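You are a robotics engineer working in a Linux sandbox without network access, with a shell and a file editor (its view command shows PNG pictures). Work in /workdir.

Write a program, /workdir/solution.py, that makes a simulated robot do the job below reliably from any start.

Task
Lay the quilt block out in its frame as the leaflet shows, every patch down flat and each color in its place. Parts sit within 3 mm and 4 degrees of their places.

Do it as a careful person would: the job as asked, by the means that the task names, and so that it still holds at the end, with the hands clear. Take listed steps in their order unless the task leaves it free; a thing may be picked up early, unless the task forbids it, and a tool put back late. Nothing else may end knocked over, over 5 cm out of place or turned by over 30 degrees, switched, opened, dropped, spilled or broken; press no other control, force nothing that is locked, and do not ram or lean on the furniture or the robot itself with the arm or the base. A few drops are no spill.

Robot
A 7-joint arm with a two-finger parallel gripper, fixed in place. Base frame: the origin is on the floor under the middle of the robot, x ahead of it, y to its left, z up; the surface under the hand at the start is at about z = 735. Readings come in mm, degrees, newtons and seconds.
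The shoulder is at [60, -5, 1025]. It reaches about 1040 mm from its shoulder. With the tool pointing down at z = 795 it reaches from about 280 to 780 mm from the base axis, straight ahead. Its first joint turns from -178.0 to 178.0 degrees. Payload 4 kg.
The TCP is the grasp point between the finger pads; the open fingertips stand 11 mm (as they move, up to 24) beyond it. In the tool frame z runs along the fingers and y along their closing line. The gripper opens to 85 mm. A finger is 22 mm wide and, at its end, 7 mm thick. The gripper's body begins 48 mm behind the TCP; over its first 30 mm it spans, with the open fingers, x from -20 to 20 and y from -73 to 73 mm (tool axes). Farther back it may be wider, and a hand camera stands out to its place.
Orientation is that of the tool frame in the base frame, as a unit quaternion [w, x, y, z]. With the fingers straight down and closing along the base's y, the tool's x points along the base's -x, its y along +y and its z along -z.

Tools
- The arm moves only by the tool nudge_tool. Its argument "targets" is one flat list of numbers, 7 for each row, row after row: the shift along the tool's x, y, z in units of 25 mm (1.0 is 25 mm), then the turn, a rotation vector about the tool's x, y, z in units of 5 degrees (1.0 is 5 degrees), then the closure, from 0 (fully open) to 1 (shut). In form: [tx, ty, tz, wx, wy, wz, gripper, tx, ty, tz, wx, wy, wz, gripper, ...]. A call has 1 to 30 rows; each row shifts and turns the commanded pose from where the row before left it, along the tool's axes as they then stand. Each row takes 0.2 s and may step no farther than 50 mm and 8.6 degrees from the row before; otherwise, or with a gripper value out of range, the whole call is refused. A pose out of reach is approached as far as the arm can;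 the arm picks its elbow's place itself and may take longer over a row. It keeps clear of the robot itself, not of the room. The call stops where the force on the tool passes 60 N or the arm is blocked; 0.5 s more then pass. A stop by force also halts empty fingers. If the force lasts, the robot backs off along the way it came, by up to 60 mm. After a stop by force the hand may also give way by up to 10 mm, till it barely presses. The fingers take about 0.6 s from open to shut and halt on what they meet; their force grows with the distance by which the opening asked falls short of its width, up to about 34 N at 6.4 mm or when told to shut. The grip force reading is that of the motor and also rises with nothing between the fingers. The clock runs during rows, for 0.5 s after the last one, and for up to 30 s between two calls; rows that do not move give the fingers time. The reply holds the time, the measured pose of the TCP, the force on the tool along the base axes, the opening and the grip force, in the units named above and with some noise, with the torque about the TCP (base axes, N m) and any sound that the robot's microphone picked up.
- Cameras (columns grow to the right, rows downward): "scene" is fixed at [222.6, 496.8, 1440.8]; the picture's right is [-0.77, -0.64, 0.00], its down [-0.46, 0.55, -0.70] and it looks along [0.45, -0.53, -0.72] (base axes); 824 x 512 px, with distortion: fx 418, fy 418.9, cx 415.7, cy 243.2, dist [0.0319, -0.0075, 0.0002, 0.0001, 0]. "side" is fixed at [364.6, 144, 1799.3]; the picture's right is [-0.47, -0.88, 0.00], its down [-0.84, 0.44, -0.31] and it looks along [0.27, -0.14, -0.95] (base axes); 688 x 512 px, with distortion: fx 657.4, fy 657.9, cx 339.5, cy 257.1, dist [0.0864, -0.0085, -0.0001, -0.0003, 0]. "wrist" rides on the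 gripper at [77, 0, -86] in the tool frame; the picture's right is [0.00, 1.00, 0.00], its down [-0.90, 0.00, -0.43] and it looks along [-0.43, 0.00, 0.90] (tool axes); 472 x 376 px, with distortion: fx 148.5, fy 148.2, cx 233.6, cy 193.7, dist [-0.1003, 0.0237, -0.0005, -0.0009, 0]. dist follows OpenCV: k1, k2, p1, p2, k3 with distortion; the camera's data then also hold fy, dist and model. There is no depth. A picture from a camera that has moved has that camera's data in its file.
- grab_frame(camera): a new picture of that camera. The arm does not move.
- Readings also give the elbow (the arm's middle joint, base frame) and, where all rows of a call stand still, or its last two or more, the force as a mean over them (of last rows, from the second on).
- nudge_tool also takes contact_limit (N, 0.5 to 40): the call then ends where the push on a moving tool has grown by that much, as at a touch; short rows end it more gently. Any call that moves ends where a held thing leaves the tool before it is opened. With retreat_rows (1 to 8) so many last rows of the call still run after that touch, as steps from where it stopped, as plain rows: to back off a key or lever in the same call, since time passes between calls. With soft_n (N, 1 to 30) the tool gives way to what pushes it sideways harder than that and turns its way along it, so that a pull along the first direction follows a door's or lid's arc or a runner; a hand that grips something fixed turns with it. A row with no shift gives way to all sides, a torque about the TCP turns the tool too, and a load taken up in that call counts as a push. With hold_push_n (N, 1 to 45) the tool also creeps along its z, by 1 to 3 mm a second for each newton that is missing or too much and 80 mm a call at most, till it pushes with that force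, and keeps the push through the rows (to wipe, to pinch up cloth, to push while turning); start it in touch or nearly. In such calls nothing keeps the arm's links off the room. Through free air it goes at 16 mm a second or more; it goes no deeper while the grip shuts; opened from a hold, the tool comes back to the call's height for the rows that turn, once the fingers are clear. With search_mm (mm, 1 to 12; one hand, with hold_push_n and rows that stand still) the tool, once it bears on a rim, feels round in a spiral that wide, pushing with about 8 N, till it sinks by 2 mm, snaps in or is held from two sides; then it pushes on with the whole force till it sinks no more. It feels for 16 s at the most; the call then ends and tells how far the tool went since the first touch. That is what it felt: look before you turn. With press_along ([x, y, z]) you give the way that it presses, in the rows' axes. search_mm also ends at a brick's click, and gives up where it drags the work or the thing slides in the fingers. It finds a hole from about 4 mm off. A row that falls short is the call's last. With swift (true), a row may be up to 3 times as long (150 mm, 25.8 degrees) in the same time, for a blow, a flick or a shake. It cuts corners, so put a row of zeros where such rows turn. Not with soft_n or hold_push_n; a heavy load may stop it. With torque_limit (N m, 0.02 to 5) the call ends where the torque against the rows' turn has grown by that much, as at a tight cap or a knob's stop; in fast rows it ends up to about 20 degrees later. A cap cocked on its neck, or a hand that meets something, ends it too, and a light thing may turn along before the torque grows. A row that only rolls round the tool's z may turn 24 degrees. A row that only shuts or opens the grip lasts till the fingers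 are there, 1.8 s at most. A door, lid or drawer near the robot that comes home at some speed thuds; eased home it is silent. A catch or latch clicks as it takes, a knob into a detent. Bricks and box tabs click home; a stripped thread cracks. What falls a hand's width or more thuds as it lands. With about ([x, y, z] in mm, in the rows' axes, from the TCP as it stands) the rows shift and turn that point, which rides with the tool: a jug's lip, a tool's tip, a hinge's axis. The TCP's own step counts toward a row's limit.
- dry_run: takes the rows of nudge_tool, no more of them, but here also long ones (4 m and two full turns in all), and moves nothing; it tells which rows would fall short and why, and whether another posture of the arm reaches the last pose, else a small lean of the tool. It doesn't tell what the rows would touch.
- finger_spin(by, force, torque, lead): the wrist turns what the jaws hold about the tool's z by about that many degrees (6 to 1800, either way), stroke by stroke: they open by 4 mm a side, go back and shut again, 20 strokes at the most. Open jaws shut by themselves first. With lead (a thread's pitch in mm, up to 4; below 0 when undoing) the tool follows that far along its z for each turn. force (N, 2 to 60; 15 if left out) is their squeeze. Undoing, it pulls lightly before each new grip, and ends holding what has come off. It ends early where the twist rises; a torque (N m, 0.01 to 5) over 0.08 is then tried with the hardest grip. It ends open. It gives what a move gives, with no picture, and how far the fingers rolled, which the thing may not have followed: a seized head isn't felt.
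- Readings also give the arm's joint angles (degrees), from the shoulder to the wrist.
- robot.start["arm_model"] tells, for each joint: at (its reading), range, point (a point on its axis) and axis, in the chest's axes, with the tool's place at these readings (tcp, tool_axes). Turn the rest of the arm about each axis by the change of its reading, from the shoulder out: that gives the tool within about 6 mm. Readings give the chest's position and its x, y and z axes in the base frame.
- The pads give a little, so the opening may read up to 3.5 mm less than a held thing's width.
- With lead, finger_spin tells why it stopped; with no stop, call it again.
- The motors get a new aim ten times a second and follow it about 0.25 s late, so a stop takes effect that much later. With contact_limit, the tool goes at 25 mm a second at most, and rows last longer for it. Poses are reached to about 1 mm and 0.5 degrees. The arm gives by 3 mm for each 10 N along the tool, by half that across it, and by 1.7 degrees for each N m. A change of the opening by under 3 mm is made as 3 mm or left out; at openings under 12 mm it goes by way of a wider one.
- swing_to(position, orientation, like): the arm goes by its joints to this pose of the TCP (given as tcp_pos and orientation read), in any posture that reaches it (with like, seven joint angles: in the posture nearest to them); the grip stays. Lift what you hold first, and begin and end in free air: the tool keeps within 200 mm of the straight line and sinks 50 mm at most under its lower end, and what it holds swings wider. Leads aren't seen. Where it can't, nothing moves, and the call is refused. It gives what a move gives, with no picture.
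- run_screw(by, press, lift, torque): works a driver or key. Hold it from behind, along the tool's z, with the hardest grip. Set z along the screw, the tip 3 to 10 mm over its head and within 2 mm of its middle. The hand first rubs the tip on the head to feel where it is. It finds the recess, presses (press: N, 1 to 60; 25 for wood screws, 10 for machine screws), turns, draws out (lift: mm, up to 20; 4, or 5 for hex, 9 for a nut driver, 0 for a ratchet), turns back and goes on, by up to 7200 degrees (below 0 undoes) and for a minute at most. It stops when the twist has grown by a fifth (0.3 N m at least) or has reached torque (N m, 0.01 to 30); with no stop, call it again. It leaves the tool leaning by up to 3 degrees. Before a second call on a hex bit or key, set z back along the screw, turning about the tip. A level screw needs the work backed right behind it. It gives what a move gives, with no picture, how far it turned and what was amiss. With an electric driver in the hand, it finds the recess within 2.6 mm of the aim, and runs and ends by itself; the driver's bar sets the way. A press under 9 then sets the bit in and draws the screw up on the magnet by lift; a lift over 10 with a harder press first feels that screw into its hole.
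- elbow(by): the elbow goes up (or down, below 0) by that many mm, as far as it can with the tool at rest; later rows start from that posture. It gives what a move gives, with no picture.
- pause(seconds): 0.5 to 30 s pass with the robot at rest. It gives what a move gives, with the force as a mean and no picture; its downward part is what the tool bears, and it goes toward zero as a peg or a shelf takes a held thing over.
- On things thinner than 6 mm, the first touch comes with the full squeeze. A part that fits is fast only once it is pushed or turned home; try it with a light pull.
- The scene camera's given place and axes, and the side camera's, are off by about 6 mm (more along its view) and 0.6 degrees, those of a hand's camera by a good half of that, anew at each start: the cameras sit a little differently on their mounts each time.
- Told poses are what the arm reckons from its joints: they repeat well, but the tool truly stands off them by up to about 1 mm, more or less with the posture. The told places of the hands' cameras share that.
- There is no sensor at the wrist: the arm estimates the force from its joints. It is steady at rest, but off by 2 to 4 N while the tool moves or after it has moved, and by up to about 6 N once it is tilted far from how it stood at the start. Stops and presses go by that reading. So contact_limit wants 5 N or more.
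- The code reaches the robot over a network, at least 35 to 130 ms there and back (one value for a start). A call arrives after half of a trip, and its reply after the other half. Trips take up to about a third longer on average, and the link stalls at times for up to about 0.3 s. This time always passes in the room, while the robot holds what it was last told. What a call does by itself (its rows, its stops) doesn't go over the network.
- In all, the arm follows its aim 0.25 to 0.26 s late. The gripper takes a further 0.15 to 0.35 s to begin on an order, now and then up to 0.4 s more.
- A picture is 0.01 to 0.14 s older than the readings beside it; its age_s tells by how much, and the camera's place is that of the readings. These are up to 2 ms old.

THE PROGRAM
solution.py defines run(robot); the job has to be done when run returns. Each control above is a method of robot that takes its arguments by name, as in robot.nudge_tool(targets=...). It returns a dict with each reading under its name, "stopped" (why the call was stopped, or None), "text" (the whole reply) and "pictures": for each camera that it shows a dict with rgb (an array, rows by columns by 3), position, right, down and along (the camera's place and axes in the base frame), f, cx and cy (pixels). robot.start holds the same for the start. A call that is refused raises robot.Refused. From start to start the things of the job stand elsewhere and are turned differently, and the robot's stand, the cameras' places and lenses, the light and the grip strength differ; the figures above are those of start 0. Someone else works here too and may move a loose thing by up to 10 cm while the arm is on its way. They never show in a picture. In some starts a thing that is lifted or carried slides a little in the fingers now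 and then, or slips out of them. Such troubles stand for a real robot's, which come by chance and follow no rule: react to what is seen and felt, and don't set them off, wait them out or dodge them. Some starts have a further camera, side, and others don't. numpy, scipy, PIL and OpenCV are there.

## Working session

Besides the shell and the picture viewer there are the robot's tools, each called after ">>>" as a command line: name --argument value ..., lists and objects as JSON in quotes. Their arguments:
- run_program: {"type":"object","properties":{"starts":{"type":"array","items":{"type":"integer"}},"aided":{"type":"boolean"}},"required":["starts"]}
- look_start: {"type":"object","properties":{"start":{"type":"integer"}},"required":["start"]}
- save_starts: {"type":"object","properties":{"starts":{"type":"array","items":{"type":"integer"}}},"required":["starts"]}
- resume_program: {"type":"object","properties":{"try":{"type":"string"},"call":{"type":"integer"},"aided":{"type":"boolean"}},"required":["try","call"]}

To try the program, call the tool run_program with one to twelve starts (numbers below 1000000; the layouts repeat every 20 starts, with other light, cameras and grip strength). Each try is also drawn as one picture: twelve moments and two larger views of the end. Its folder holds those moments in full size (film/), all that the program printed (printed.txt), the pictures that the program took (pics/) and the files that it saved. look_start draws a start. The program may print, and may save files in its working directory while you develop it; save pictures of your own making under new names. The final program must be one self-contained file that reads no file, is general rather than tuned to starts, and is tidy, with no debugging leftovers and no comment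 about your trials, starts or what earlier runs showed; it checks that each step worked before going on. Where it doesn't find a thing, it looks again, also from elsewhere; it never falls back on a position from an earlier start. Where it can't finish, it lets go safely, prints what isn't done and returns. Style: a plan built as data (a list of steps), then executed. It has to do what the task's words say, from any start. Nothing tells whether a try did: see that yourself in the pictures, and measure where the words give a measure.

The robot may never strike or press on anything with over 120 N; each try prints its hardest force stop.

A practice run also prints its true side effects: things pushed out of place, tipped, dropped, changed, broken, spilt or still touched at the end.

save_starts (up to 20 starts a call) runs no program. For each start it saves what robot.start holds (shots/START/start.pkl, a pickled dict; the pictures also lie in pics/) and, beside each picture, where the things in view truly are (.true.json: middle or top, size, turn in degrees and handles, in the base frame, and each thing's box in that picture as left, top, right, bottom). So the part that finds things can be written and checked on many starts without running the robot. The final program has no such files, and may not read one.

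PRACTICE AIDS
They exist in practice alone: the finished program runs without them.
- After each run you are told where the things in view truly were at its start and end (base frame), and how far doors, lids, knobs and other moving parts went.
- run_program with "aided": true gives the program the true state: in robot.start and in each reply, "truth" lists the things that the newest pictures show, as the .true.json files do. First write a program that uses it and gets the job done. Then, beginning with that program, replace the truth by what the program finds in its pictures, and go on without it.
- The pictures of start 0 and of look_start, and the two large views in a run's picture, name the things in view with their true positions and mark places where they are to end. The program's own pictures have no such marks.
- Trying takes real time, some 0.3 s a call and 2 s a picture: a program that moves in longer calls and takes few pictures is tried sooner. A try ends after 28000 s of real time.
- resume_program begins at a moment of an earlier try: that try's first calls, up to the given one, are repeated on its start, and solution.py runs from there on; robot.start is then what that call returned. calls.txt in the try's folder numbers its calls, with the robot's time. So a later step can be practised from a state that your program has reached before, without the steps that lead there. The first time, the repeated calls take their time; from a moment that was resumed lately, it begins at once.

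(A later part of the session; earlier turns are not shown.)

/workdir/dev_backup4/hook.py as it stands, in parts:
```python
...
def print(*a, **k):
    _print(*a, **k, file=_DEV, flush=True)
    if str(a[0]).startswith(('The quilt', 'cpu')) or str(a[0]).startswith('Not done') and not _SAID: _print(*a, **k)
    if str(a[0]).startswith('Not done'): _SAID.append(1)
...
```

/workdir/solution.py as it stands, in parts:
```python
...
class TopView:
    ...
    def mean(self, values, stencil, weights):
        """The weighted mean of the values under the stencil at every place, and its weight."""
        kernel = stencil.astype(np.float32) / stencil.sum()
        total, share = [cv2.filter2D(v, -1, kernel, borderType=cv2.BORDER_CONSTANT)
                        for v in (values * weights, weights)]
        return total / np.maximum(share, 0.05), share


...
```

View /workdir/runs/016_start13/film.png

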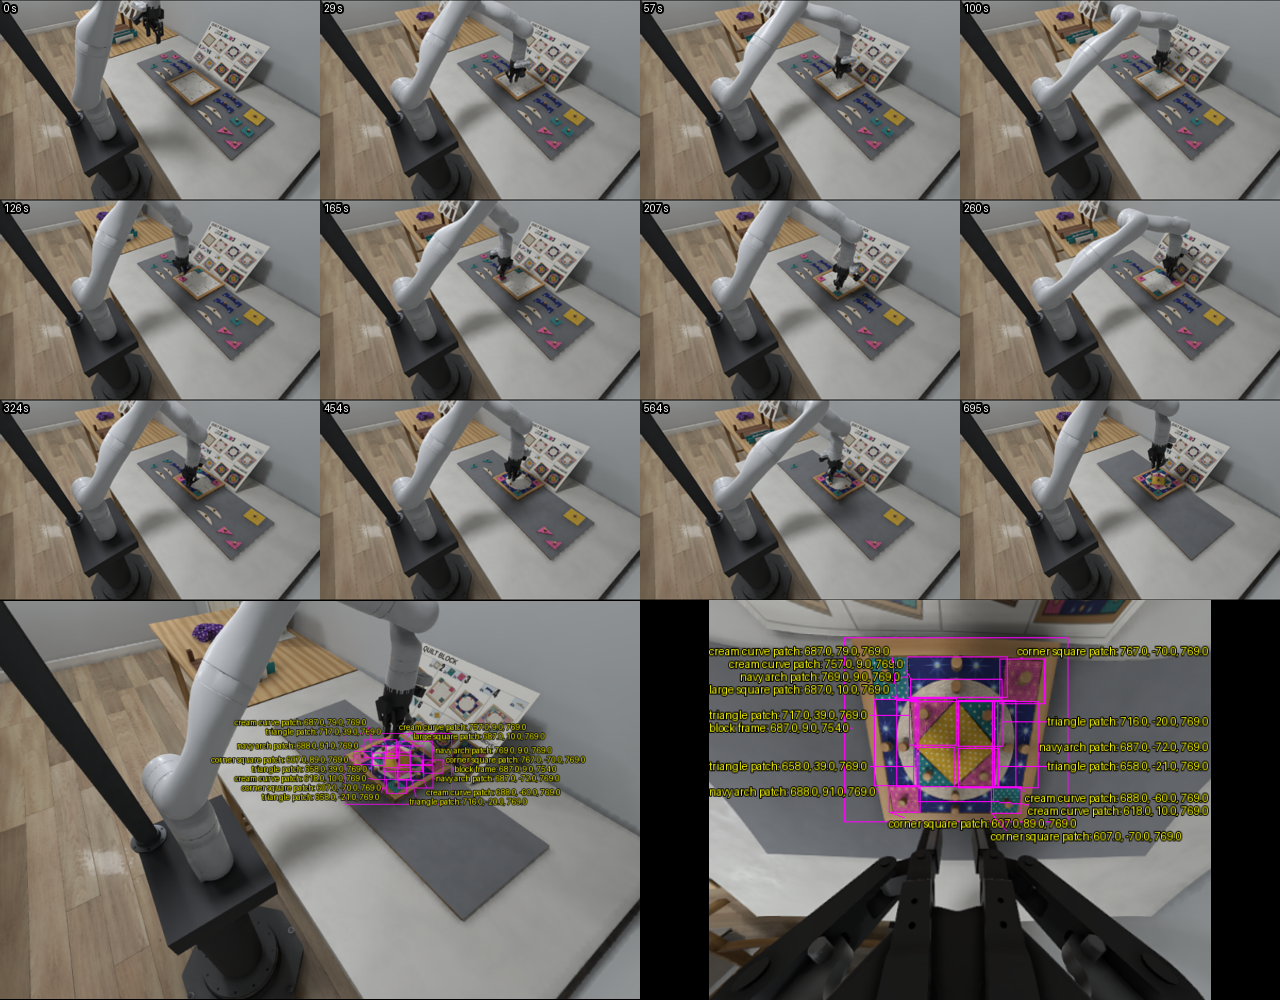

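>>> run_program --starts '[107,128,230,333,451,562,674,785,896,1009]'

```text
start 107: the program ran to its end; ended at 561 s after 361 calls; force stops 0; side effects: none; picture: runs/017_start107/film.png
truly, at the start (base frame, mm): block frame middle [627.0, -4.0, 754.0], turned -89.0 degrees; large square patch middle [748.0, -361.0, 755.0], turned -85.0 degrees; triangle patch middle [645.0, 312.0, 755.0], turned 3.0 degrees; cream curve patch middle [588.0, 210.0, 755.0], turned -91.0 degrees; navy arch patch middle [737.0, 214.0, 755.0], turned -87.0 degrees; corner square patch middle [739.0, 334.0, 755.0], turned -84.0 degrees; triangle patch middle [541.0, -345.0, 755.0], turned -1.0 degrees; cream curve patch middle [523.0, 209.0, 755.0], turned -86.0 degrees; navy arch patch middle [662.0, 213.0, 755.0], turned -92.0 degrees; corner square patch middle [645.0, -329.0, 755.0], turned -93.0 degrees; triangle patch middle [525.0, 334.0, 755.0], turned -92.0 degrees; cream curve patch middle [598.0, -220.0, 755.0], turned -87.0 degrees; navy arch patch middle [747.0, -216.0, 755.0], turned -91.0 degrees; corner square patch middle [667.0, 392.0, 755.0], turned -95.0 degrees; triangle patch middle [541.0, -396.0, 755.0], turned -177.0 degrees; cream curve patch middle [533.0, -221.0, 755.0], turned -92.0 degrees
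truly, at the end (base frame, mm): block frame middle [627.0, -4.0, 754.0], turned -89.0 degrees; large square patch middle [628.0, -4.0, 769.0], turned -44.0 degrees; triangle patch middle [597.0, 24.0, 769.0], turned 91.0 degrees; cream curve patch middle [629.0, -74.0, 769.0], turned -179.0 degrees; navy arch patch middle [709.0, -2.0, 769.0], turned -89.0 degrees; corner square patch middle [546.0, 74.0, 769.0], turned -89.0 degrees; triangle patch middle [656.0, 26.0, 769.0], turned 2.0 degrees; cream curve patch middle [697.0, -2.0, 769.0], turned -88.0 degrees; navy arch patch middle [629.0, -86.0, 769.0], turned -179.0 degrees; corner square patch middle [705.0, 78.0, 769.0], turned -89.0 degrees; triangle patch middle [657.0, -33.0, 769.0], turned -89.0 degrees; cream curve patch middle [558.0, -6.0, 769.0], turned 92.0 degrees; navy arch patch middle [626.0, 78.0, 769.0], turned 1.0 degrees; corner square patch middle [709.0, -82.0, 769.0], turned -179.0 degrees; triangle patch middle [599.0, -34.0, 769.0], turned -179.0 degrees; cream curve patch middle [626.0, 65.0, 769.0], turned 2.0 degrees
The quilt block is laid out.

start 128: the program ran to its end; ended at 648 s after 415 calls; force stops 0; side effects: none; picture: runs/017_start128/film.png
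truly, at the start (base frame, mm): block frame middle [630.0, 0.0, 754.0], turned -90.0 degrees; large square patch middle [742.0, -360.0, 755.0], turned -86.0 degrees; triangle patch middle [656.0, 316.0, 755.0], turned 2.0 degrees; cream curve patch middle [596.0, 215.0, 755.0], turned -92.0 degrees; navy arch patch middle [745.0, 215.0, 755.0], turned -88.0 degrees; corner square patch middle [750.0, 335.0, 755.0], turned -85.0 degrees; triangle patch middle [535.0, -339.0, 755.0], turned -2.0 degrees; cream curve patch middle [531.0, 215.0, 755.0], turned -87.0 degrees; navy arch patch middle [670.0, 216.0, 755.0], turned -93.0 degrees; corner square patch middle [640.0, -325.0, 755.0], turned -94.0 degrees; triangle patch middle [536.0, 340.0, 755.0], turned -93.0 degrees; cream curve patch middle [596.0, -215.0, 755.0], turned -88.0 degrees; navy arch patch middle [745.0, -214.0, 755.0], turned -92.0 degrees; corner square patch middle [680.0, 395.0, 755.0], turned -96.0 degrees; triangle patch middle [534.0, -390.0, 755.0], turned -178.0 degrees; cream curve patch middle [531.0, -215.0, 755.0], turned -93.0 degrees
truly, at the end (base frame, mm): block frame middle [631.0, 0.0, 754.0], turned -90.0 degrees; large square patch middle [631.0, 0.0, 769.0], turned -45.0 degrees; triangle patch middle [602.0, 30.0, 769.0], turned 90.0 degrees; cream curve patch middle [631.0, -69.0, 769.0], turned 180.0 degrees; navy arch patch middle [712.0, 0.0, 769.0], turned -90.0 degrees; corner square patch middle [551.0, 80.0, 769.0], turned -90.0 degrees; triangle patch middle [660.0, 29.0, 769.0], turned 0.0 degrees; cream curve patch middle [700.0, 0.0, 769.0], turned -90.0 degrees; navy arch patch middle [631.0, -81.0, 769.0], turned -180.0 degrees; corner square patch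 middle [711.0, 80.0, 769.0], turned -90.0 degrees; triangle patch middle [660.0, -29.0, 769.0], turned -89.0 degrees; cream curve patch middle [561.0, 1.0, 769.0], turned 89.0 degrees; navy arch patch middle [631.0, 82.0, 769.0], turned 0.0 degrees; corner square patch middle [710.0, -80.0, 769.0], turned -180.0 degrees; triangle patch middle [602.0, -30.0, 769.0], turned 180.0 degrees; cream curve patch middle [631.0, 70.0, 769.0], turned 0.0 degrees
Setback in 'lay the near right pink triangle': stopped in row 5: the held thing left the tool; the commanded pose is now the measured one
The quilt block is laid out.

start 230: the program ran to its end; ended at 633 s after 406 calls; force stops 0; side effects: none; picture: runs/017_start230/film.png
truly, at the start (base frame, mm): block frame middle [630.0, 0.0, 754.0], turned -90.0 degrees; large square patch middle [742.0, -360.0, 755.0], turned -86.0 degrees; triangle patch middle [656.0, 316.0, 755.0], turned 2.0 degrees; cream curve patch middle [596.0, 215.0, 755.0], turned -92.0 degrees; navy arch patch middle [745.0, 215.0, 755.0], turned -88.0 degrees; corner square patch middle [750.0, 335.0, 755.0], turned -85.0 degrees; triangle patch middle [535.0, -339.0, 755.0], turned -2.0 degrees; cream curve patch middle [531.0, 215.0, 755.0], turned -87.0 degrees; navy arch patch middle [670.0, 216.0, 755.0], turned -93.0 degrees; corner square patch middle [640.0, -325.0, 755.0], turned -94.0 degrees; triangle patch middle [536.0, 340.0, 755.0], turned -93.0 degrees; cream curve patch middle [596.0, -215.0, 755.0], turned -88.0 degrees; navy arch patch middle [745.0, -214.0, 755.0], turned -92.0 degrees; corner square patch middle [680.0, 395.0, 755.0], turned -96.0 degrees; triangle patch middle [534.0,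 -390.0, 755.0], turned -178.0 degrees; cream curve patch middle [531.0, -215.0, 755.0], turned -93.0 degrees
truly, at the end (base frame, mm): block frame middle [630.0, 0.0, 754.0], turned -90.0 degrees; large square patch middle [629.0, 0.0, 769.0], turned -44.0 degrees; triangle patch middle [600.0, 29.0, 769.0], turned 91.0 degrees; cream curve patch middle [561.0, 0.0, 769.0], turned 90.0 degrees; navy arch patch middle [631.0, -82.0, 769.0], turned -180.0 degrees; corner square patch middle [550.0, 80.0, 769.0], turned -90.0 degrees; triangle patch middle [660.0, 29.0, 769.0], turned 0.0 degrees; cream curve patch middle [630.0, -70.0, 769.0], turned 180.0 degrees; navy arch patch middle [549.0, 0.0, 769.0], turned 90.0 degrees; corner square patch middle [710.0, 80.0, 769.0], turned -89.0 degrees; triangle patch middle [660.0, -30.0, 769.0], turned -90.0 degrees; cream curve patch middle [630.0, 70.0, 769.0], turned 0.0 degrees; navy arch patch middle [712.0, 0.0, 769.0], turned -90.0 degrees; corner square patch middle [710.0, -80.0, 769.0], turned -180.0 degrees; triangle patch middle [601.0, -30.0, 769.0], turned -180.0 degrees; cream curve patch middle [700.0, -1.0, 769.0], turned -90.0 degrees
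Setback in 'lay the near right pink triangle': stopped in row 7: the held thing left the tool; the commanded pose is now the measured one
The quilt block is laid out.

start 333: the program ran to its end; ended at 606 s after 391 calls; force stops 0; side effects: none; picture: runs/017_start333/film.png
truly, at the start (base frame, mm): block frame middle [630.0, 0.0, 754.0], turned -90.0 degrees; large square patch middle [742.0, -360.0, 755.0], turned -86.0 degrees; triangle patch middle [656.0, 316.0, 755.0], turned 2.0 degrees; cream curve patch middle [596.0, 215.0, 755.0], turned -92.0 degrees; navy arch patch middle [745.0, 215.0, 755.0], turned -88.0 degrees; corner square patch middle [750.0, 335.0, 755.0], turned -85.0 degrees; triangle patch middle [535.0, -339.0, 755.0], turned -2.0 degrees; cream curve patch middle [531.0, 215.0, 755.0], turned -87.0 degrees; navy arch patch middle [670.0, 216.0, 755.0], turned -93.0 degrees; corner square patch middle [640.0, -325.0, 755.0], turned -94.0 degrees; triangle patch middle [536.0, 340.0, 755.0], turned -93.0 degrees; cream curve patch middle [596.0, -215.0, 755.0], turned -88.0 degrees; navy arch patch middle [745.0, -214.0, 755.0], turned -92.0 degrees; corner square patch middle [680.0, 395.0, 755.0], turned -96.0 degrees; triangle patch middle [534.0, -390.0, 755.0], turned -178.0 degrees; cream curve patch middle [531.0, -215.0, 755.0], turned -93.0 degrees
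truly, at the end (base frame, mm): block frame middle [631.0, 0.0, 754.0], turned -90.0 degrees; large square patch middle [631.0, 0.0, 769.0], turned -45.0 degrees; triangle patch middle [601.0, 30.0, 769.0], turned 90.0 degrees; cream curve patch middle [630.0, -69.0, 769.0], turned 180.0 degrees; navy arch patch middle [712.0, 0.0, 769.0], turned -90.0 degrees; corner square patch middle [551.0, 80.0, 769.0], turned -90.0 degrees; triangle patch middle [661.0, 29.0, 769.0], turned 0.0 degrees; cream curve patch middle [700.0, 0.0, 769.0], turned -90.0 degrees; navy arch patch middle [630.0, -81.0, 769.0], turned 180.0 degrees; corner square patch middle [711.0, 80.0, 769.0], turned -90.0 degrees; triangle patch middle [660.0, -29.0, 769.0], turned -90.0 degrees; cream curve patch middle [561.0, 1.0, 769.0], turned 90.0 degrees; navy arch patch middle [631.0, 82.0, 769.0], turned 0.0 degrees; corner square patch middle [710.0, -80.0, 769.0], turned 180.0 degrees; triangle patch middle [602.0, -30.0, 769.0], turned 180.0 degrees; cream curve patch middle [631.0, 70.0, 769.0], turned 0.0 degrees
The quilt block is laid out.

start 451: the program ran to its end; ended at 611 s after 406 calls; force stops 0; side effects: none; picture: runs/017_start451/film.png
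truly, at the start (base frame, mm): block frame middle [630.0, 0.0, 754.0], turned -90.0 degrees; large square patch middle [742.0, -360.0, 755.0], turned -86.0 degrees; triangle patch middle [656.0, 316.0, 755.0], turned 2.0 degrees; cream curve patch middle [596.0, 215.0, 755.0], turned -92.0 degrees; navy arch patch middle [745.0, 215.0, 755.0], turned -88.0 degrees; corner square patch middle [750.0, 335.0, 755.0], turned -85.0 degrees; triangle patch middle [535.0, -339.0, 755.0], turned -2.0 degrees; cream curve patch middle [531.0, 215.0, 755.0], turned -87.0 degrees; navy arch patch middle [670.0, 216.0, 755.0], turned -93.0 degrees; corner square patch middle [640.0, -325.0, 755.0], turned -94.0 degrees; triangle patch middle [536.0, 340.0, 755.0], turned -93.0 degrees; cream curve patch middle [596.0, -215.0, 755.0], turned -88.0 degrees; navy arch patch middle [745.0, -214.0, 755.0], turned -92.0 degrees; corner square patch middle [680.0, 395.0, 755.0], turned -96.0 degrees; triangle patch middle [534.0, -390.0, 755.0], turned -178.0 degrees; cream curve patch middle [531.0, -215.0, 755.0], turned -93.0 degrees
truly, at the end (base frame, mm): block frame middle [630.0, 0.0, 754.0], turned -90.0 degrees; large square patch middle [631.0, 0.0, 769.0], turned -44.0 degrees; triangle patch middle [600.0, 29.0, 769.0], turned 90.0 degrees; cream curve patch middle [561.0, 0.0, 769.0], turned 90.0 degrees; navy arch patch middle [631.0, -82.0, 769.0], turned -180.0 degrees; corner square patch middle [550.0, 80.0, 769.0], turned -90.0 degrees; triangle patch middle [660.0, 30.0, 769.0], turned 0.0 degrees; cream curve patch middle [630.0, -70.0, 769.0], turned 180.0 degrees; navy arch patch middle [549.0, 0.0, 769.0], turned 90.0 degrees; corner square patch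 middle [551.0, -80.0, 769.0], turned -90.0 degrees; triangle patch middle [660.0, -29.0, 769.0], turned -90.0 degrees; cream curve patch middle [631.0, 70.0, 769.0], turned 0.0 degrees; navy arch patch middle [712.0, -1.0, 769.0], turned -90.0 degrees; corner square patch middle [710.0, -80.0, 769.0], turned -180.0 degrees; triangle patch middle [602.0, -30.0, 769.0], turned 180.0 degrees; cream curve patch middle [700.0, 0.0, 769.0], turned -90.0 degrees
The quilt block is laid out.

start 562: the program ran to its end; ended at 640 s after 415 calls; force stops 0; side effects: none; picture: runs/017_start562/film.png
truly, at the start (base frame, mm): block frame middle [630.0, 0.0, 754.0], turned -90.0 degrees; large square patch middle [742.0, -360.0, 755.0], turned -86.0 degrees; triangle patch middle [656.0, 316.0, 755.0], turned 2.0 degrees; cream curve patch middle [596.0, 215.0, 755.0], turned -92.0 degrees; navy arch patch middle [745.0, 215.0, 755.0], turned -88.0 degrees; corner square patch middle [750.0, 335.0, 755.0], turned -85.0 degrees; triangle patch middle [535.0, -339.0, 755.0], turned -2.0 degrees; cream curve patch middle [531.0, 215.0, 755.0], turned -87.0 degrees; navy arch patch middle [670.0, 216.0, 755.0], turned -93.0 degrees; corner square patch middle [640.0, -325.0, 755.0], turned -94.0 degrees; triangle patch middle [536.0, 340.0, 755.0], turned -93.0 degrees; cream curve patch middle [596.0, -215.0, 755.0], turned -88.0 degrees; navy arch patch middle [745.0, -214.0, 755.0], turned -92.0 degrees; corner square patch middle [680.0, 395.0, 755.0], turned -96.0 degrees; triangle patch middle [534.0, -390.0, 755.0], turned -178.0 degrees; cream curve patch middle [531.0, -215.0, 755.0], turned -93.0 degrees
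truly, at the end (base frame, mm): block frame middle [629.0, 0.0, 754.0], turned -90.0 degrees; large square patch middle [629.0, 0.0, 769.0], turned -46.0 degrees; triangle patch middle [600.0, 30.0, 769.0], turned 90.0 degrees; cream curve patch middle [560.0, 1.0, 769.0], turned 90.0 degrees; navy arch patch middle [629.0, -81.0, 769.0], turned 180.0 degrees; corner square patch middle [550.0, 80.0, 769.0], turned -90.0 degrees; triangle patch middle [659.0, 30.0, 769.0], turned 0.0 degrees; cream curve patch middle [629.0, -69.0, 769.0], turned 179.0 degrees; navy arch patch middle [548.0, 1.0, 769.0], turned 90.0 degrees; corner square patch middle [550.0, -79.0, 769.0], turned -89.0 degrees; triangle patch middle [659.0, -29.0, 769.0], turned -90.0 degrees; cream curve patch middle [630.0, 70.0, 769.0], turned 0.0 degrees; navy arch patch middle [711.0, 0.0, 769.0], turned -90.0 degrees; corner square patch middle [709.0, -80.0, 769.0], turned 180.0 degrees; triangle patch middle [600.0, -29.0, 769.0], turned 180.0 degrees; cream curve patch middle [699.0, -1.0, 769.0], turned -90.0 degrees
The quilt block is laid out.

start 674: the program ran to its end; ended at 673 s after 450 calls; force stops 0; side effects: none; picture: runs/017_start674/film.png
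truly, at the start (base frame, mm): block frame middle [630.0, 0.0, 754.0], turned -90.0 degrees; large square patch middle [742.0, -360.0, 755.0], turned -86.0 degrees; triangle patch middle [656.0, 316.0, 755.0], turned 2.0 degrees; cream curve patch middle [596.0, 215.0, 755.0], turned -92.0 degrees; navy arch patch middle [745.0, 215.0, 755.0], turned -88.0 degrees; corner square patch middle [750.0, 335.0, 755.0], turned -85.0 degrees; triangle patch middle [535.0, -339.0, 755.0], turned -2.0 degrees; cream curve patch middle [531.0, 215.0, 755.0], turned -87.0 degrees; navy arch patch middle [670.0, 216.0, 755.0], turned -93.0 degrees; corner square patch middle [640.0, -325.0, 755.0], turned -94.0 degrees; triangle patch middle [536.0, 340.0, 755.0], turned -93.0 degrees; cream curve patch middle [596.0, -215.0, 755.0], turned -88.0 degrees; navy arch patch middle [745.0, -214.0, 755.0], turned -92.0 degrees; corner square patch middle [680.0, 395.0, 755.0], turned -96.0 degrees; triangle patch middle [534.0, -390.0, 755.0], turned -178.0 degrees; cream curve patch middle [531.0, -215.0, 755.0], turned -93.0 degrees
truly, at the end (base frame, mm): block frame middle [630.0, 0.0, 754.0], turned -90.0 degrees; large square patch middle [630.0, 0.0, 769.0], turned -44.0 degrees; triangle patch middle [601.0, 29.0, 769.0], turned 91.0 degrees; cream curve patch middle [630.0, -70.0, 769.0], turned 180.0 degrees; navy arch patch middle [712.0, 0.0, 769.0], turned -90.0 degrees; corner square patch middle [551.0, 80.0, 769.0], turned -90.0 degrees; triangle patch middle [661.0, 29.0, 769.0], turned -1.0 degrees; cream curve patch middle [700.0, -1.0, 769.0], turned -91.0 degrees; navy arch patch middle [630.0, -82.0, 769.0], turned 180.0 degrees; corner square patch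 middle [711.0, 79.0, 769.0], turned -90.0 degrees; triangle patch middle [660.0, -30.0, 769.0], turned -91.0 degrees; cream curve patch middle [561.0, 0.0, 769.0], turned 90.0 degrees; navy arch patch middle [631.0, 81.0, 769.0], turned 0.0 degrees; corner square patch middle [710.0, -81.0, 769.0], turned 180.0 degrees; triangle patch middle [601.0, -30.0, 769.0], turned 179.0 degrees; cream curve patch middle [632.0, 69.0, 769.0], turned -1.0 degrees
Setback in 'lay the right cream curve': the fingers did not find the patch
The quilt block is laid out.

start 785: the program ran to its end; ended at 659 s after 400 calls; force stops 0; side effects: none; picture: runs/017_start785/film.png
truly, at the start (base frame, mm): block frame middle [630.0, 0.0, 754.0], turned -90.0 degrees; large square patch middle [742.0, -360.0, 755.0], turned -86.0 degrees; triangle patch middle [656.0, 315.0, 755.0], turned 2.0 degrees; cream curve patch middle [596.0, 215.0, 755.0], turned -92.0 degrees; navy arch patch middle [745.0, 215.0, 755.0], turned -88.0 degrees; corner square patch middle [750.0, 335.0, 755.0], turned -85.0 degrees; triangle patch middle [535.0, -339.0, 755.0], turned -2.0 degrees; cream curve patch middle [531.0, 215.0, 755.0], turned -87.0 degrees; navy arch patch middle [670.0, 216.0, 755.0], turned -93.0 degrees; corner square patch middle [640.0, -325.0, 755.0], turned -94.0 degrees; triangle patch middle [536.0, 340.0, 755.0], turned -93.0 degrees; cream curve patch middle [596.0, -215.0, 755.0], turned -88.0 degrees; navy arch patch middle [745.0, -215.0, 755.0], turned -92.0 degrees; corner square patch middle [680.0, 395.0, 755.0], turned -96.0 degrees; triangle patch middle [534.0, -390.0, 755.0], turned -178.0 degrees; cream curve patch middle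 [531.0, -215.0, 755.0], turned -93.0 degrees
truly, at the end (base frame, mm): block frame middle [630.0, 0.0, 754.0], turned -90.0 degrees; large square patch middle [631.0, 0.0, 769.0], turned -45.0 degrees; triangle patch middle [601.0, 30.0, 769.0], turned 90.0 degrees; cream curve patch middle [630.0, -70.0, 769.0], turned 180.0 degrees; navy arch patch middle [712.0, 0.0, 769.0], turned -90.0 degrees; corner square patch middle [550.0, 80.0, 769.0], turned -89.0 degrees; triangle patch middle [660.0, 29.0, 769.0], turned 0.0 degrees; cream curve patch middle [700.0, 0.0, 769.0], turned -90.0 degrees; navy arch patch middle [630.0, -82.0, 769.0], turned 180.0 degrees; corner square patch middle [710.0, 80.0, 769.0], turned -90.0 degrees; triangle patch middle [660.0, -30.0, 769.0], turned -90.0 degrees; cream curve patch middle [561.0, 1.0, 769.0], turned 90.0 degrees; navy arch patch middle [630.0, 82.0, 769.0], turned 0.0 degrees; corner square patch middle [709.0, -80.0, 769.0], turned -180.0 degrees; triangle patch middle [601.0, -30.0, 769.0], turned 180.0 degrees; cream curve patch middle [630.0, 70.0, 769.0], turned 0.0 degrees
The quilt block is laid out.

start 896: the program ran to its end; ended at 581 s after 376 calls; force stops 0; side effects: none; picture: runs/017_start896/film.png
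truly, at the start (base frame, mm): block frame middle [630.0, 0.0, 754.0], turned -90.0 degrees; large square patch middle [742.0, -360.0, 755.0], turned -86.0 degrees; triangle patch middle [656.0, 316.0, 755.0], turned 2.0 degrees; cream curve patch middle [596.0, 215.0, 755.0], turned -92.0 degrees; navy arch patch middle [745.0, 215.0, 755.0], turned -88.0 degrees; corner square patch middle [750.0, 335.0, 755.0], turned -85.0 degrees; triangle patch middle [535.0, -339.0, 755.0], turned -2.0 degrees; cream curve patch middle [531.0, 215.0, 755.0], turned -87.0 degrees; navy arch patch middle [670.0, 216.0, 755.0], turned -93.0 degrees; corner square patch middle [640.0, -325.0, 755.0], turned -94.0 degrees; triangle patch middle [536.0, 340.0, 755.0], turned -93.0 degrees; cream curve patch middle [596.0, -215.0, 755.0], turned -88.0 degrees; navy arch patch middle [745.0, -214.0, 755.0], turned -92.0 degrees; corner square patch middle [680.0, 395.0, 755.0], turned -96.0 degrees; triangle patch middle [534.0, -390.0, 755.0], turned -178.0 degrees; cream curve patch middle [531.0, -215.0, 755.0], turned -93.0 degrees
truly, at the end (base frame, mm): block frame middle [630.0, 0.0, 754.0], turned -90.0 degrees; large square patch middle [631.0, 0.0, 769.0], turned -45.0 degrees; triangle patch middle [601.0, 30.0, 769.0], turned 90.0 degrees; cream curve patch middle [630.0, -69.0, 769.0], turned -180.0 degrees; navy arch patch middle [712.0, 1.0, 769.0], turned -90.0 degrees; corner square patch middle [551.0, 80.0, 769.0], turned -90.0 degrees; triangle patch middle [660.0, 30.0, 769.0], turned 0.0 degrees; cream curve patch middle [700.0, 1.0, 769.0], turned -89.0 degrees; navy arch patch middle [630.0, -81.0, 769.0], turned -180.0 degrees; corner square patch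 middle [710.0, 80.0, 769.0], turned -90.0 degrees; triangle patch middle [660.0, -29.0, 769.0], turned -90.0 degrees; cream curve patch middle [561.0, 0.0, 769.0], turned 90.0 degrees; navy arch patch middle [631.0, 82.0, 769.0], turned 0.0 degrees; corner square patch middle [710.0, -80.0, 769.0], turned -180.0 degrees; triangle patch middle [601.0, -29.0, 769.0], turned -180.0 degrees; cream curve patch middle [630.0, 69.0, 769.0], turned 0.0 degrees
The quilt block is laid out.

start 1009: the program ran to its end; ended at 579 s after 361 calls; force stops 0; side effects: none; picture: runs/017_start1009/film.png
truly, at the start (base frame, mm): block frame middle [630.0, 0.0, 754.0], turned -90.0 degrees; large square patch middle [742.0, -360.0, 755.0], turned -86.0 degrees; triangle patch middle [656.0, 315.0, 755.0], turned 2.0 degrees; cream curve patch middle [596.0, 215.0, 755.0], turned -92.0 degrees; navy arch patch middle [745.0, 215.0, 755.0], turned -88.0 degrees; corner square patch middle [750.0, 335.0, 755.0], turned -85.0 degrees; triangle patch middle [535.0, -339.0, 755.0], turned -2.0 degrees; cream curve patch middle [531.0, 215.0, 755.0], turned -87.0 degrees; navy arch patch middle [670.0, 216.0, 755.0], turned -93.0 degrees; corner square patch middle [640.0, -325.0, 755.0], turned -94.0 degrees; triangle patch middle [536.0, 340.0, 755.0], turned -93.0 degrees; cream curve patch middle [596.0, -215.0, 755.0], turned -88.0 degrees; navy arch patch middle [745.0, -215.0, 755.0], turned -92.0 degrees; corner square patch middle [680.0, 395.0, 755.0], turned -96.0 degrees; triangle patch middle [534.0, -390.0, 755.0], turned -178.0 degrees; cream curve patch middle [531.0, -215.0, 755.0], turned -93.0 degrees
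truly, at the end (base frame, mm): block frame middle [631.0, 0.0, 754.0], turned -90.0 degrees; large square patch middle [631.0, 0.0, 769.0], turned -45.0 degrees; triangle patch middle [602.0, 30.0, 769.0], turned 89.0 degrees; cream curve patch middle [561.0, 1.0, 769.0], turned 89.0 degrees; navy arch patch middle [630.0, -82.0, 769.0], turned 180.0 degrees; corner square patch middle [551.0, 80.0, 769.0], turned -90.0 degrees; triangle patch middle [661.0, 29.0, 769.0], turned 0.0 degrees; cream curve patch middle [630.0, -70.0, 769.0], turned -180.0 degrees; navy arch patch middle [549.0, 0.0, 769.0], turned 90.0 degrees; corner square patch middle [711.0, 80.0, 769.0], turned -90.0 degrees; triangle patch middle [661.0, -29.0, 769.0], turned -90.0 degrees; cream curve patch middle [631.0, 70.0, 769.0], turned 0.0 degrees; navy arch patch middle [713.0, 0.0, 769.0], turned -90.0 degrees; corner square patch middle [711.0, -80.0, 769.0], turned 180.0 degrees; triangle patch middle [601.0, -29.0, 769.0], turned 180.0 degrees; cream curve patch middle [701.0, 0.0, 769.0], turned -90.0 degrees
The quilt block is laid out.
```

```bash
cd /workdir; python3 - <<'E'
import glob,cv2,numpy as np
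D={107:"627 -4 -89;628 -4 -44;597 24 91;629 -74 -179;709 -2 -89;546 74 -89;656 26 2;697 -2 -88;629 -86 -179;705 78 -89;657 -33 -89;558 -6 92;626 78 1;709 -82 -179;599 -34 -179;626 65 2",
128:"631 0 -90;631 0 -45;602 30 90;631 -69 180;712 0 -90;551 80 -90;660 29 0;700 0 -90;631 -81 -180;711 80 -90;660 -29 -89;561 1 89;631 82 0;710 -80 -180;602 -30 180;631 70 0",
230:"630 0 -90;629 0 -44;600 29 91;561 0 90;631 -82 -180;550 80 -90;660 29 0;630 -70 180;549 0 90;710 80 -89;660 -30 -90;630 70 0;712 0 -90;710 -80 -180;601 -30 -180;700 -1 -90",
333:"631 0 -90;631 0 -45;601 30 90;630 -69 180;712 0 -90;551 80 -90;661 29 0;700 0 -90;630 -81 180;711 80 -90;660 -29 -90;561 1 90;631 82 0;710 -80 180;602 -30 180;631 70 0",
451:"630 0 -90;631 0 -44;600 29 90;561 0 90;631 -82 -180;550 80 -90;660 30 0;630 -70 180;549 0 90;551 -80 -90;660 -29 -90;631 70 0;712 -1 -90;710 -80 -180;602 -30 180;700 0 -90",
562:"629 0 -90;629 0 -46;600 30 90;560 1 90;629 -81 180;550 80 -90;659 30 0;629 -69 179;548 1 90;550 -79 -89;659 -29 -90;630 70 0;711 0 -90;709 -80 180;600 -29 180;699 -1 -90",
674:"630 0 -90;630 0 -44;601 29 91;630 -70 180;712 0 -90;551 80 -90;661 29 -1;700 -1 -91;630 -82 180;711 79 -90;660 -30 -91;561 0 90;631 81 0;710 -81 180;601 -30 179;632 69 -1",
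785:"630 0 -90;631 0 -45;601 30 90;630 -70 180;712 0 -90;550 80 -89;660 29 0;700 0 -90;630 -82 180;710 80 -90;660 -30 -90;561 1 90;630 82 0;709 -80 -180;601 -30 180;630 70 0",
896:"630 0 -90;631 0 -45;601 30 90;630 -69 -180;712 1 -90;551 80 -90;660 30 0;700 1 -89;630 -81 -180;710 80 -90;660 -29 -90;561 0 90;631 82 0;710 -80 -180;601 -29 -180;630 69 0",
1009:"631 0 -90;631 0 -45;602 30 89;561 1 89;630 -82 180;551 80 -90;661 29 0;630 -70 -180;549 0 90;711 80 -90;661 -29 -90;631 70 0;713 0 -90;711 -80 180;601 -29 180;701 0 -90"}
nom=[(0,0)]+[(28.5,28.5),(68.5,0),(80.3,0),(79,79)]*3+[(28.5,28.5),(68.5,0)]
ims=[]
for s,t in D.items():
    A=np.array([r.split() for r in t.split(';')],float); F=A[0]; d=[];a=[]
    for i,(p,n) in enumerate(zip(A[1:],nom)):
        z=complex(*(p[:2]-F[:2]))*np.exp(-1j*np.radians(F[2]+90))
        d.append(min(abs(z-complex(*n)*1j**k) for k in range(4))); a.append(abs((p[2]-F[2]-45*(i==0)+45)%90-45))
    print(s,'worst %.1f mm, mean %.1f, worst turn %.0f'%(max(d),np.mean(d),max(a)))
    im=cv2.imread(sorted(glob.glob(f'runs/017_start{s}/pics/*wrist.png'))[-1]); h,w=im.shape[:2]
    c=cv2.resize(im[int(h*0.02):int(h*0.62), int(w*0.25):int(w*0.75)],(380,364),interpolation=cv2.INTER_CUBIC)
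    cv2.putText(c,str(s),(5,22),0,0.8,(0,255,255),2); ims.append(c)
ims+= [np.zeros_like(ims[0])]*2
cv2.imwrite('v/ends2.png',np.vstack([np.hstack(ims[i:i+4]) for i in (0,4,8)]))
E
cmp solution.py runs/017_start107/solution.py && echo same file
grep -l "left the tool" runs/01[67]_*/printed.txt | wc -l; cat runs/01[67]_*/printed.txt | grep -c "left the tool"
```

```text
107 worst 1.8 mm, mean 1.4, worst turn 1
128 worst 1.8 mm, mean 1.1, worst turn 1
230 worst 2.1 mm, mean 1.5, worst turn 1
333 worst 2.1 mm, mean 1.2, worst turn 0
451 worst 2.1 mm, mean 1.4, worst turn 1
562 worst 2.1 mm, mean 1.1, worst turn 1
674 worst 2.5 mm, mean 1.5, worst turn 1
785 worst 2.1 mm, mean 1.5, worst turn 1
896 worst 2.1 mm, mean 1.3, worst turn 1
1009 worst 2.0 mm, mean 1.5, worst turn 1
same file
6
8
```

View /workdir/v/ends2.png

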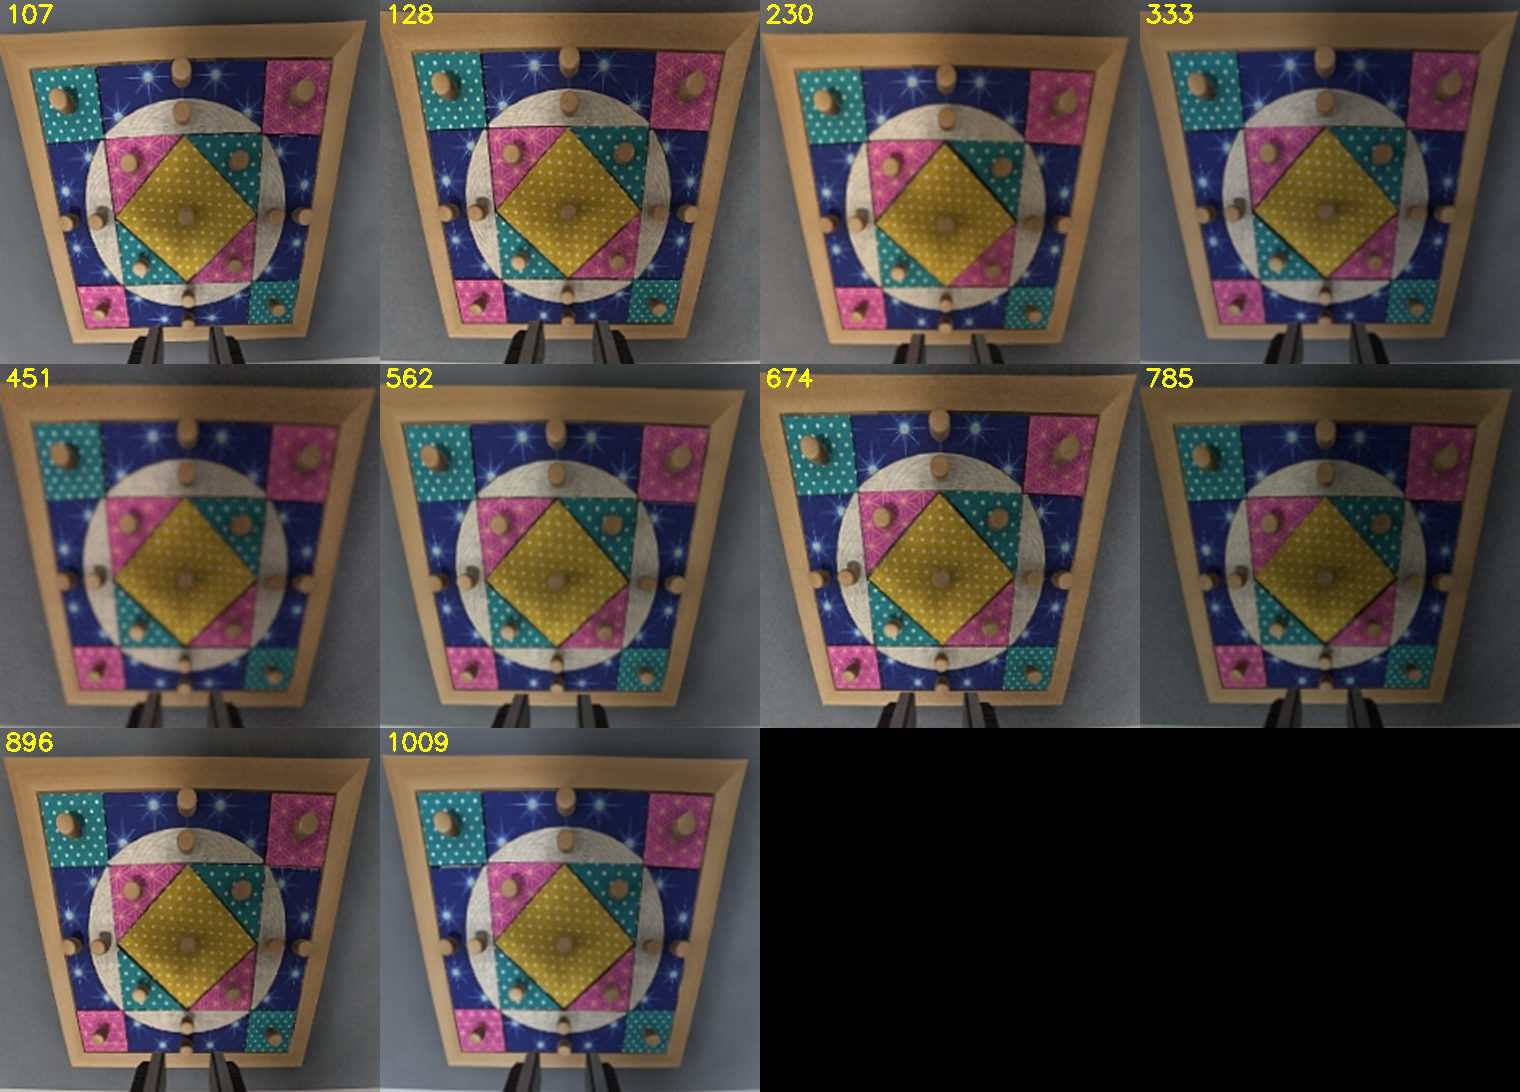

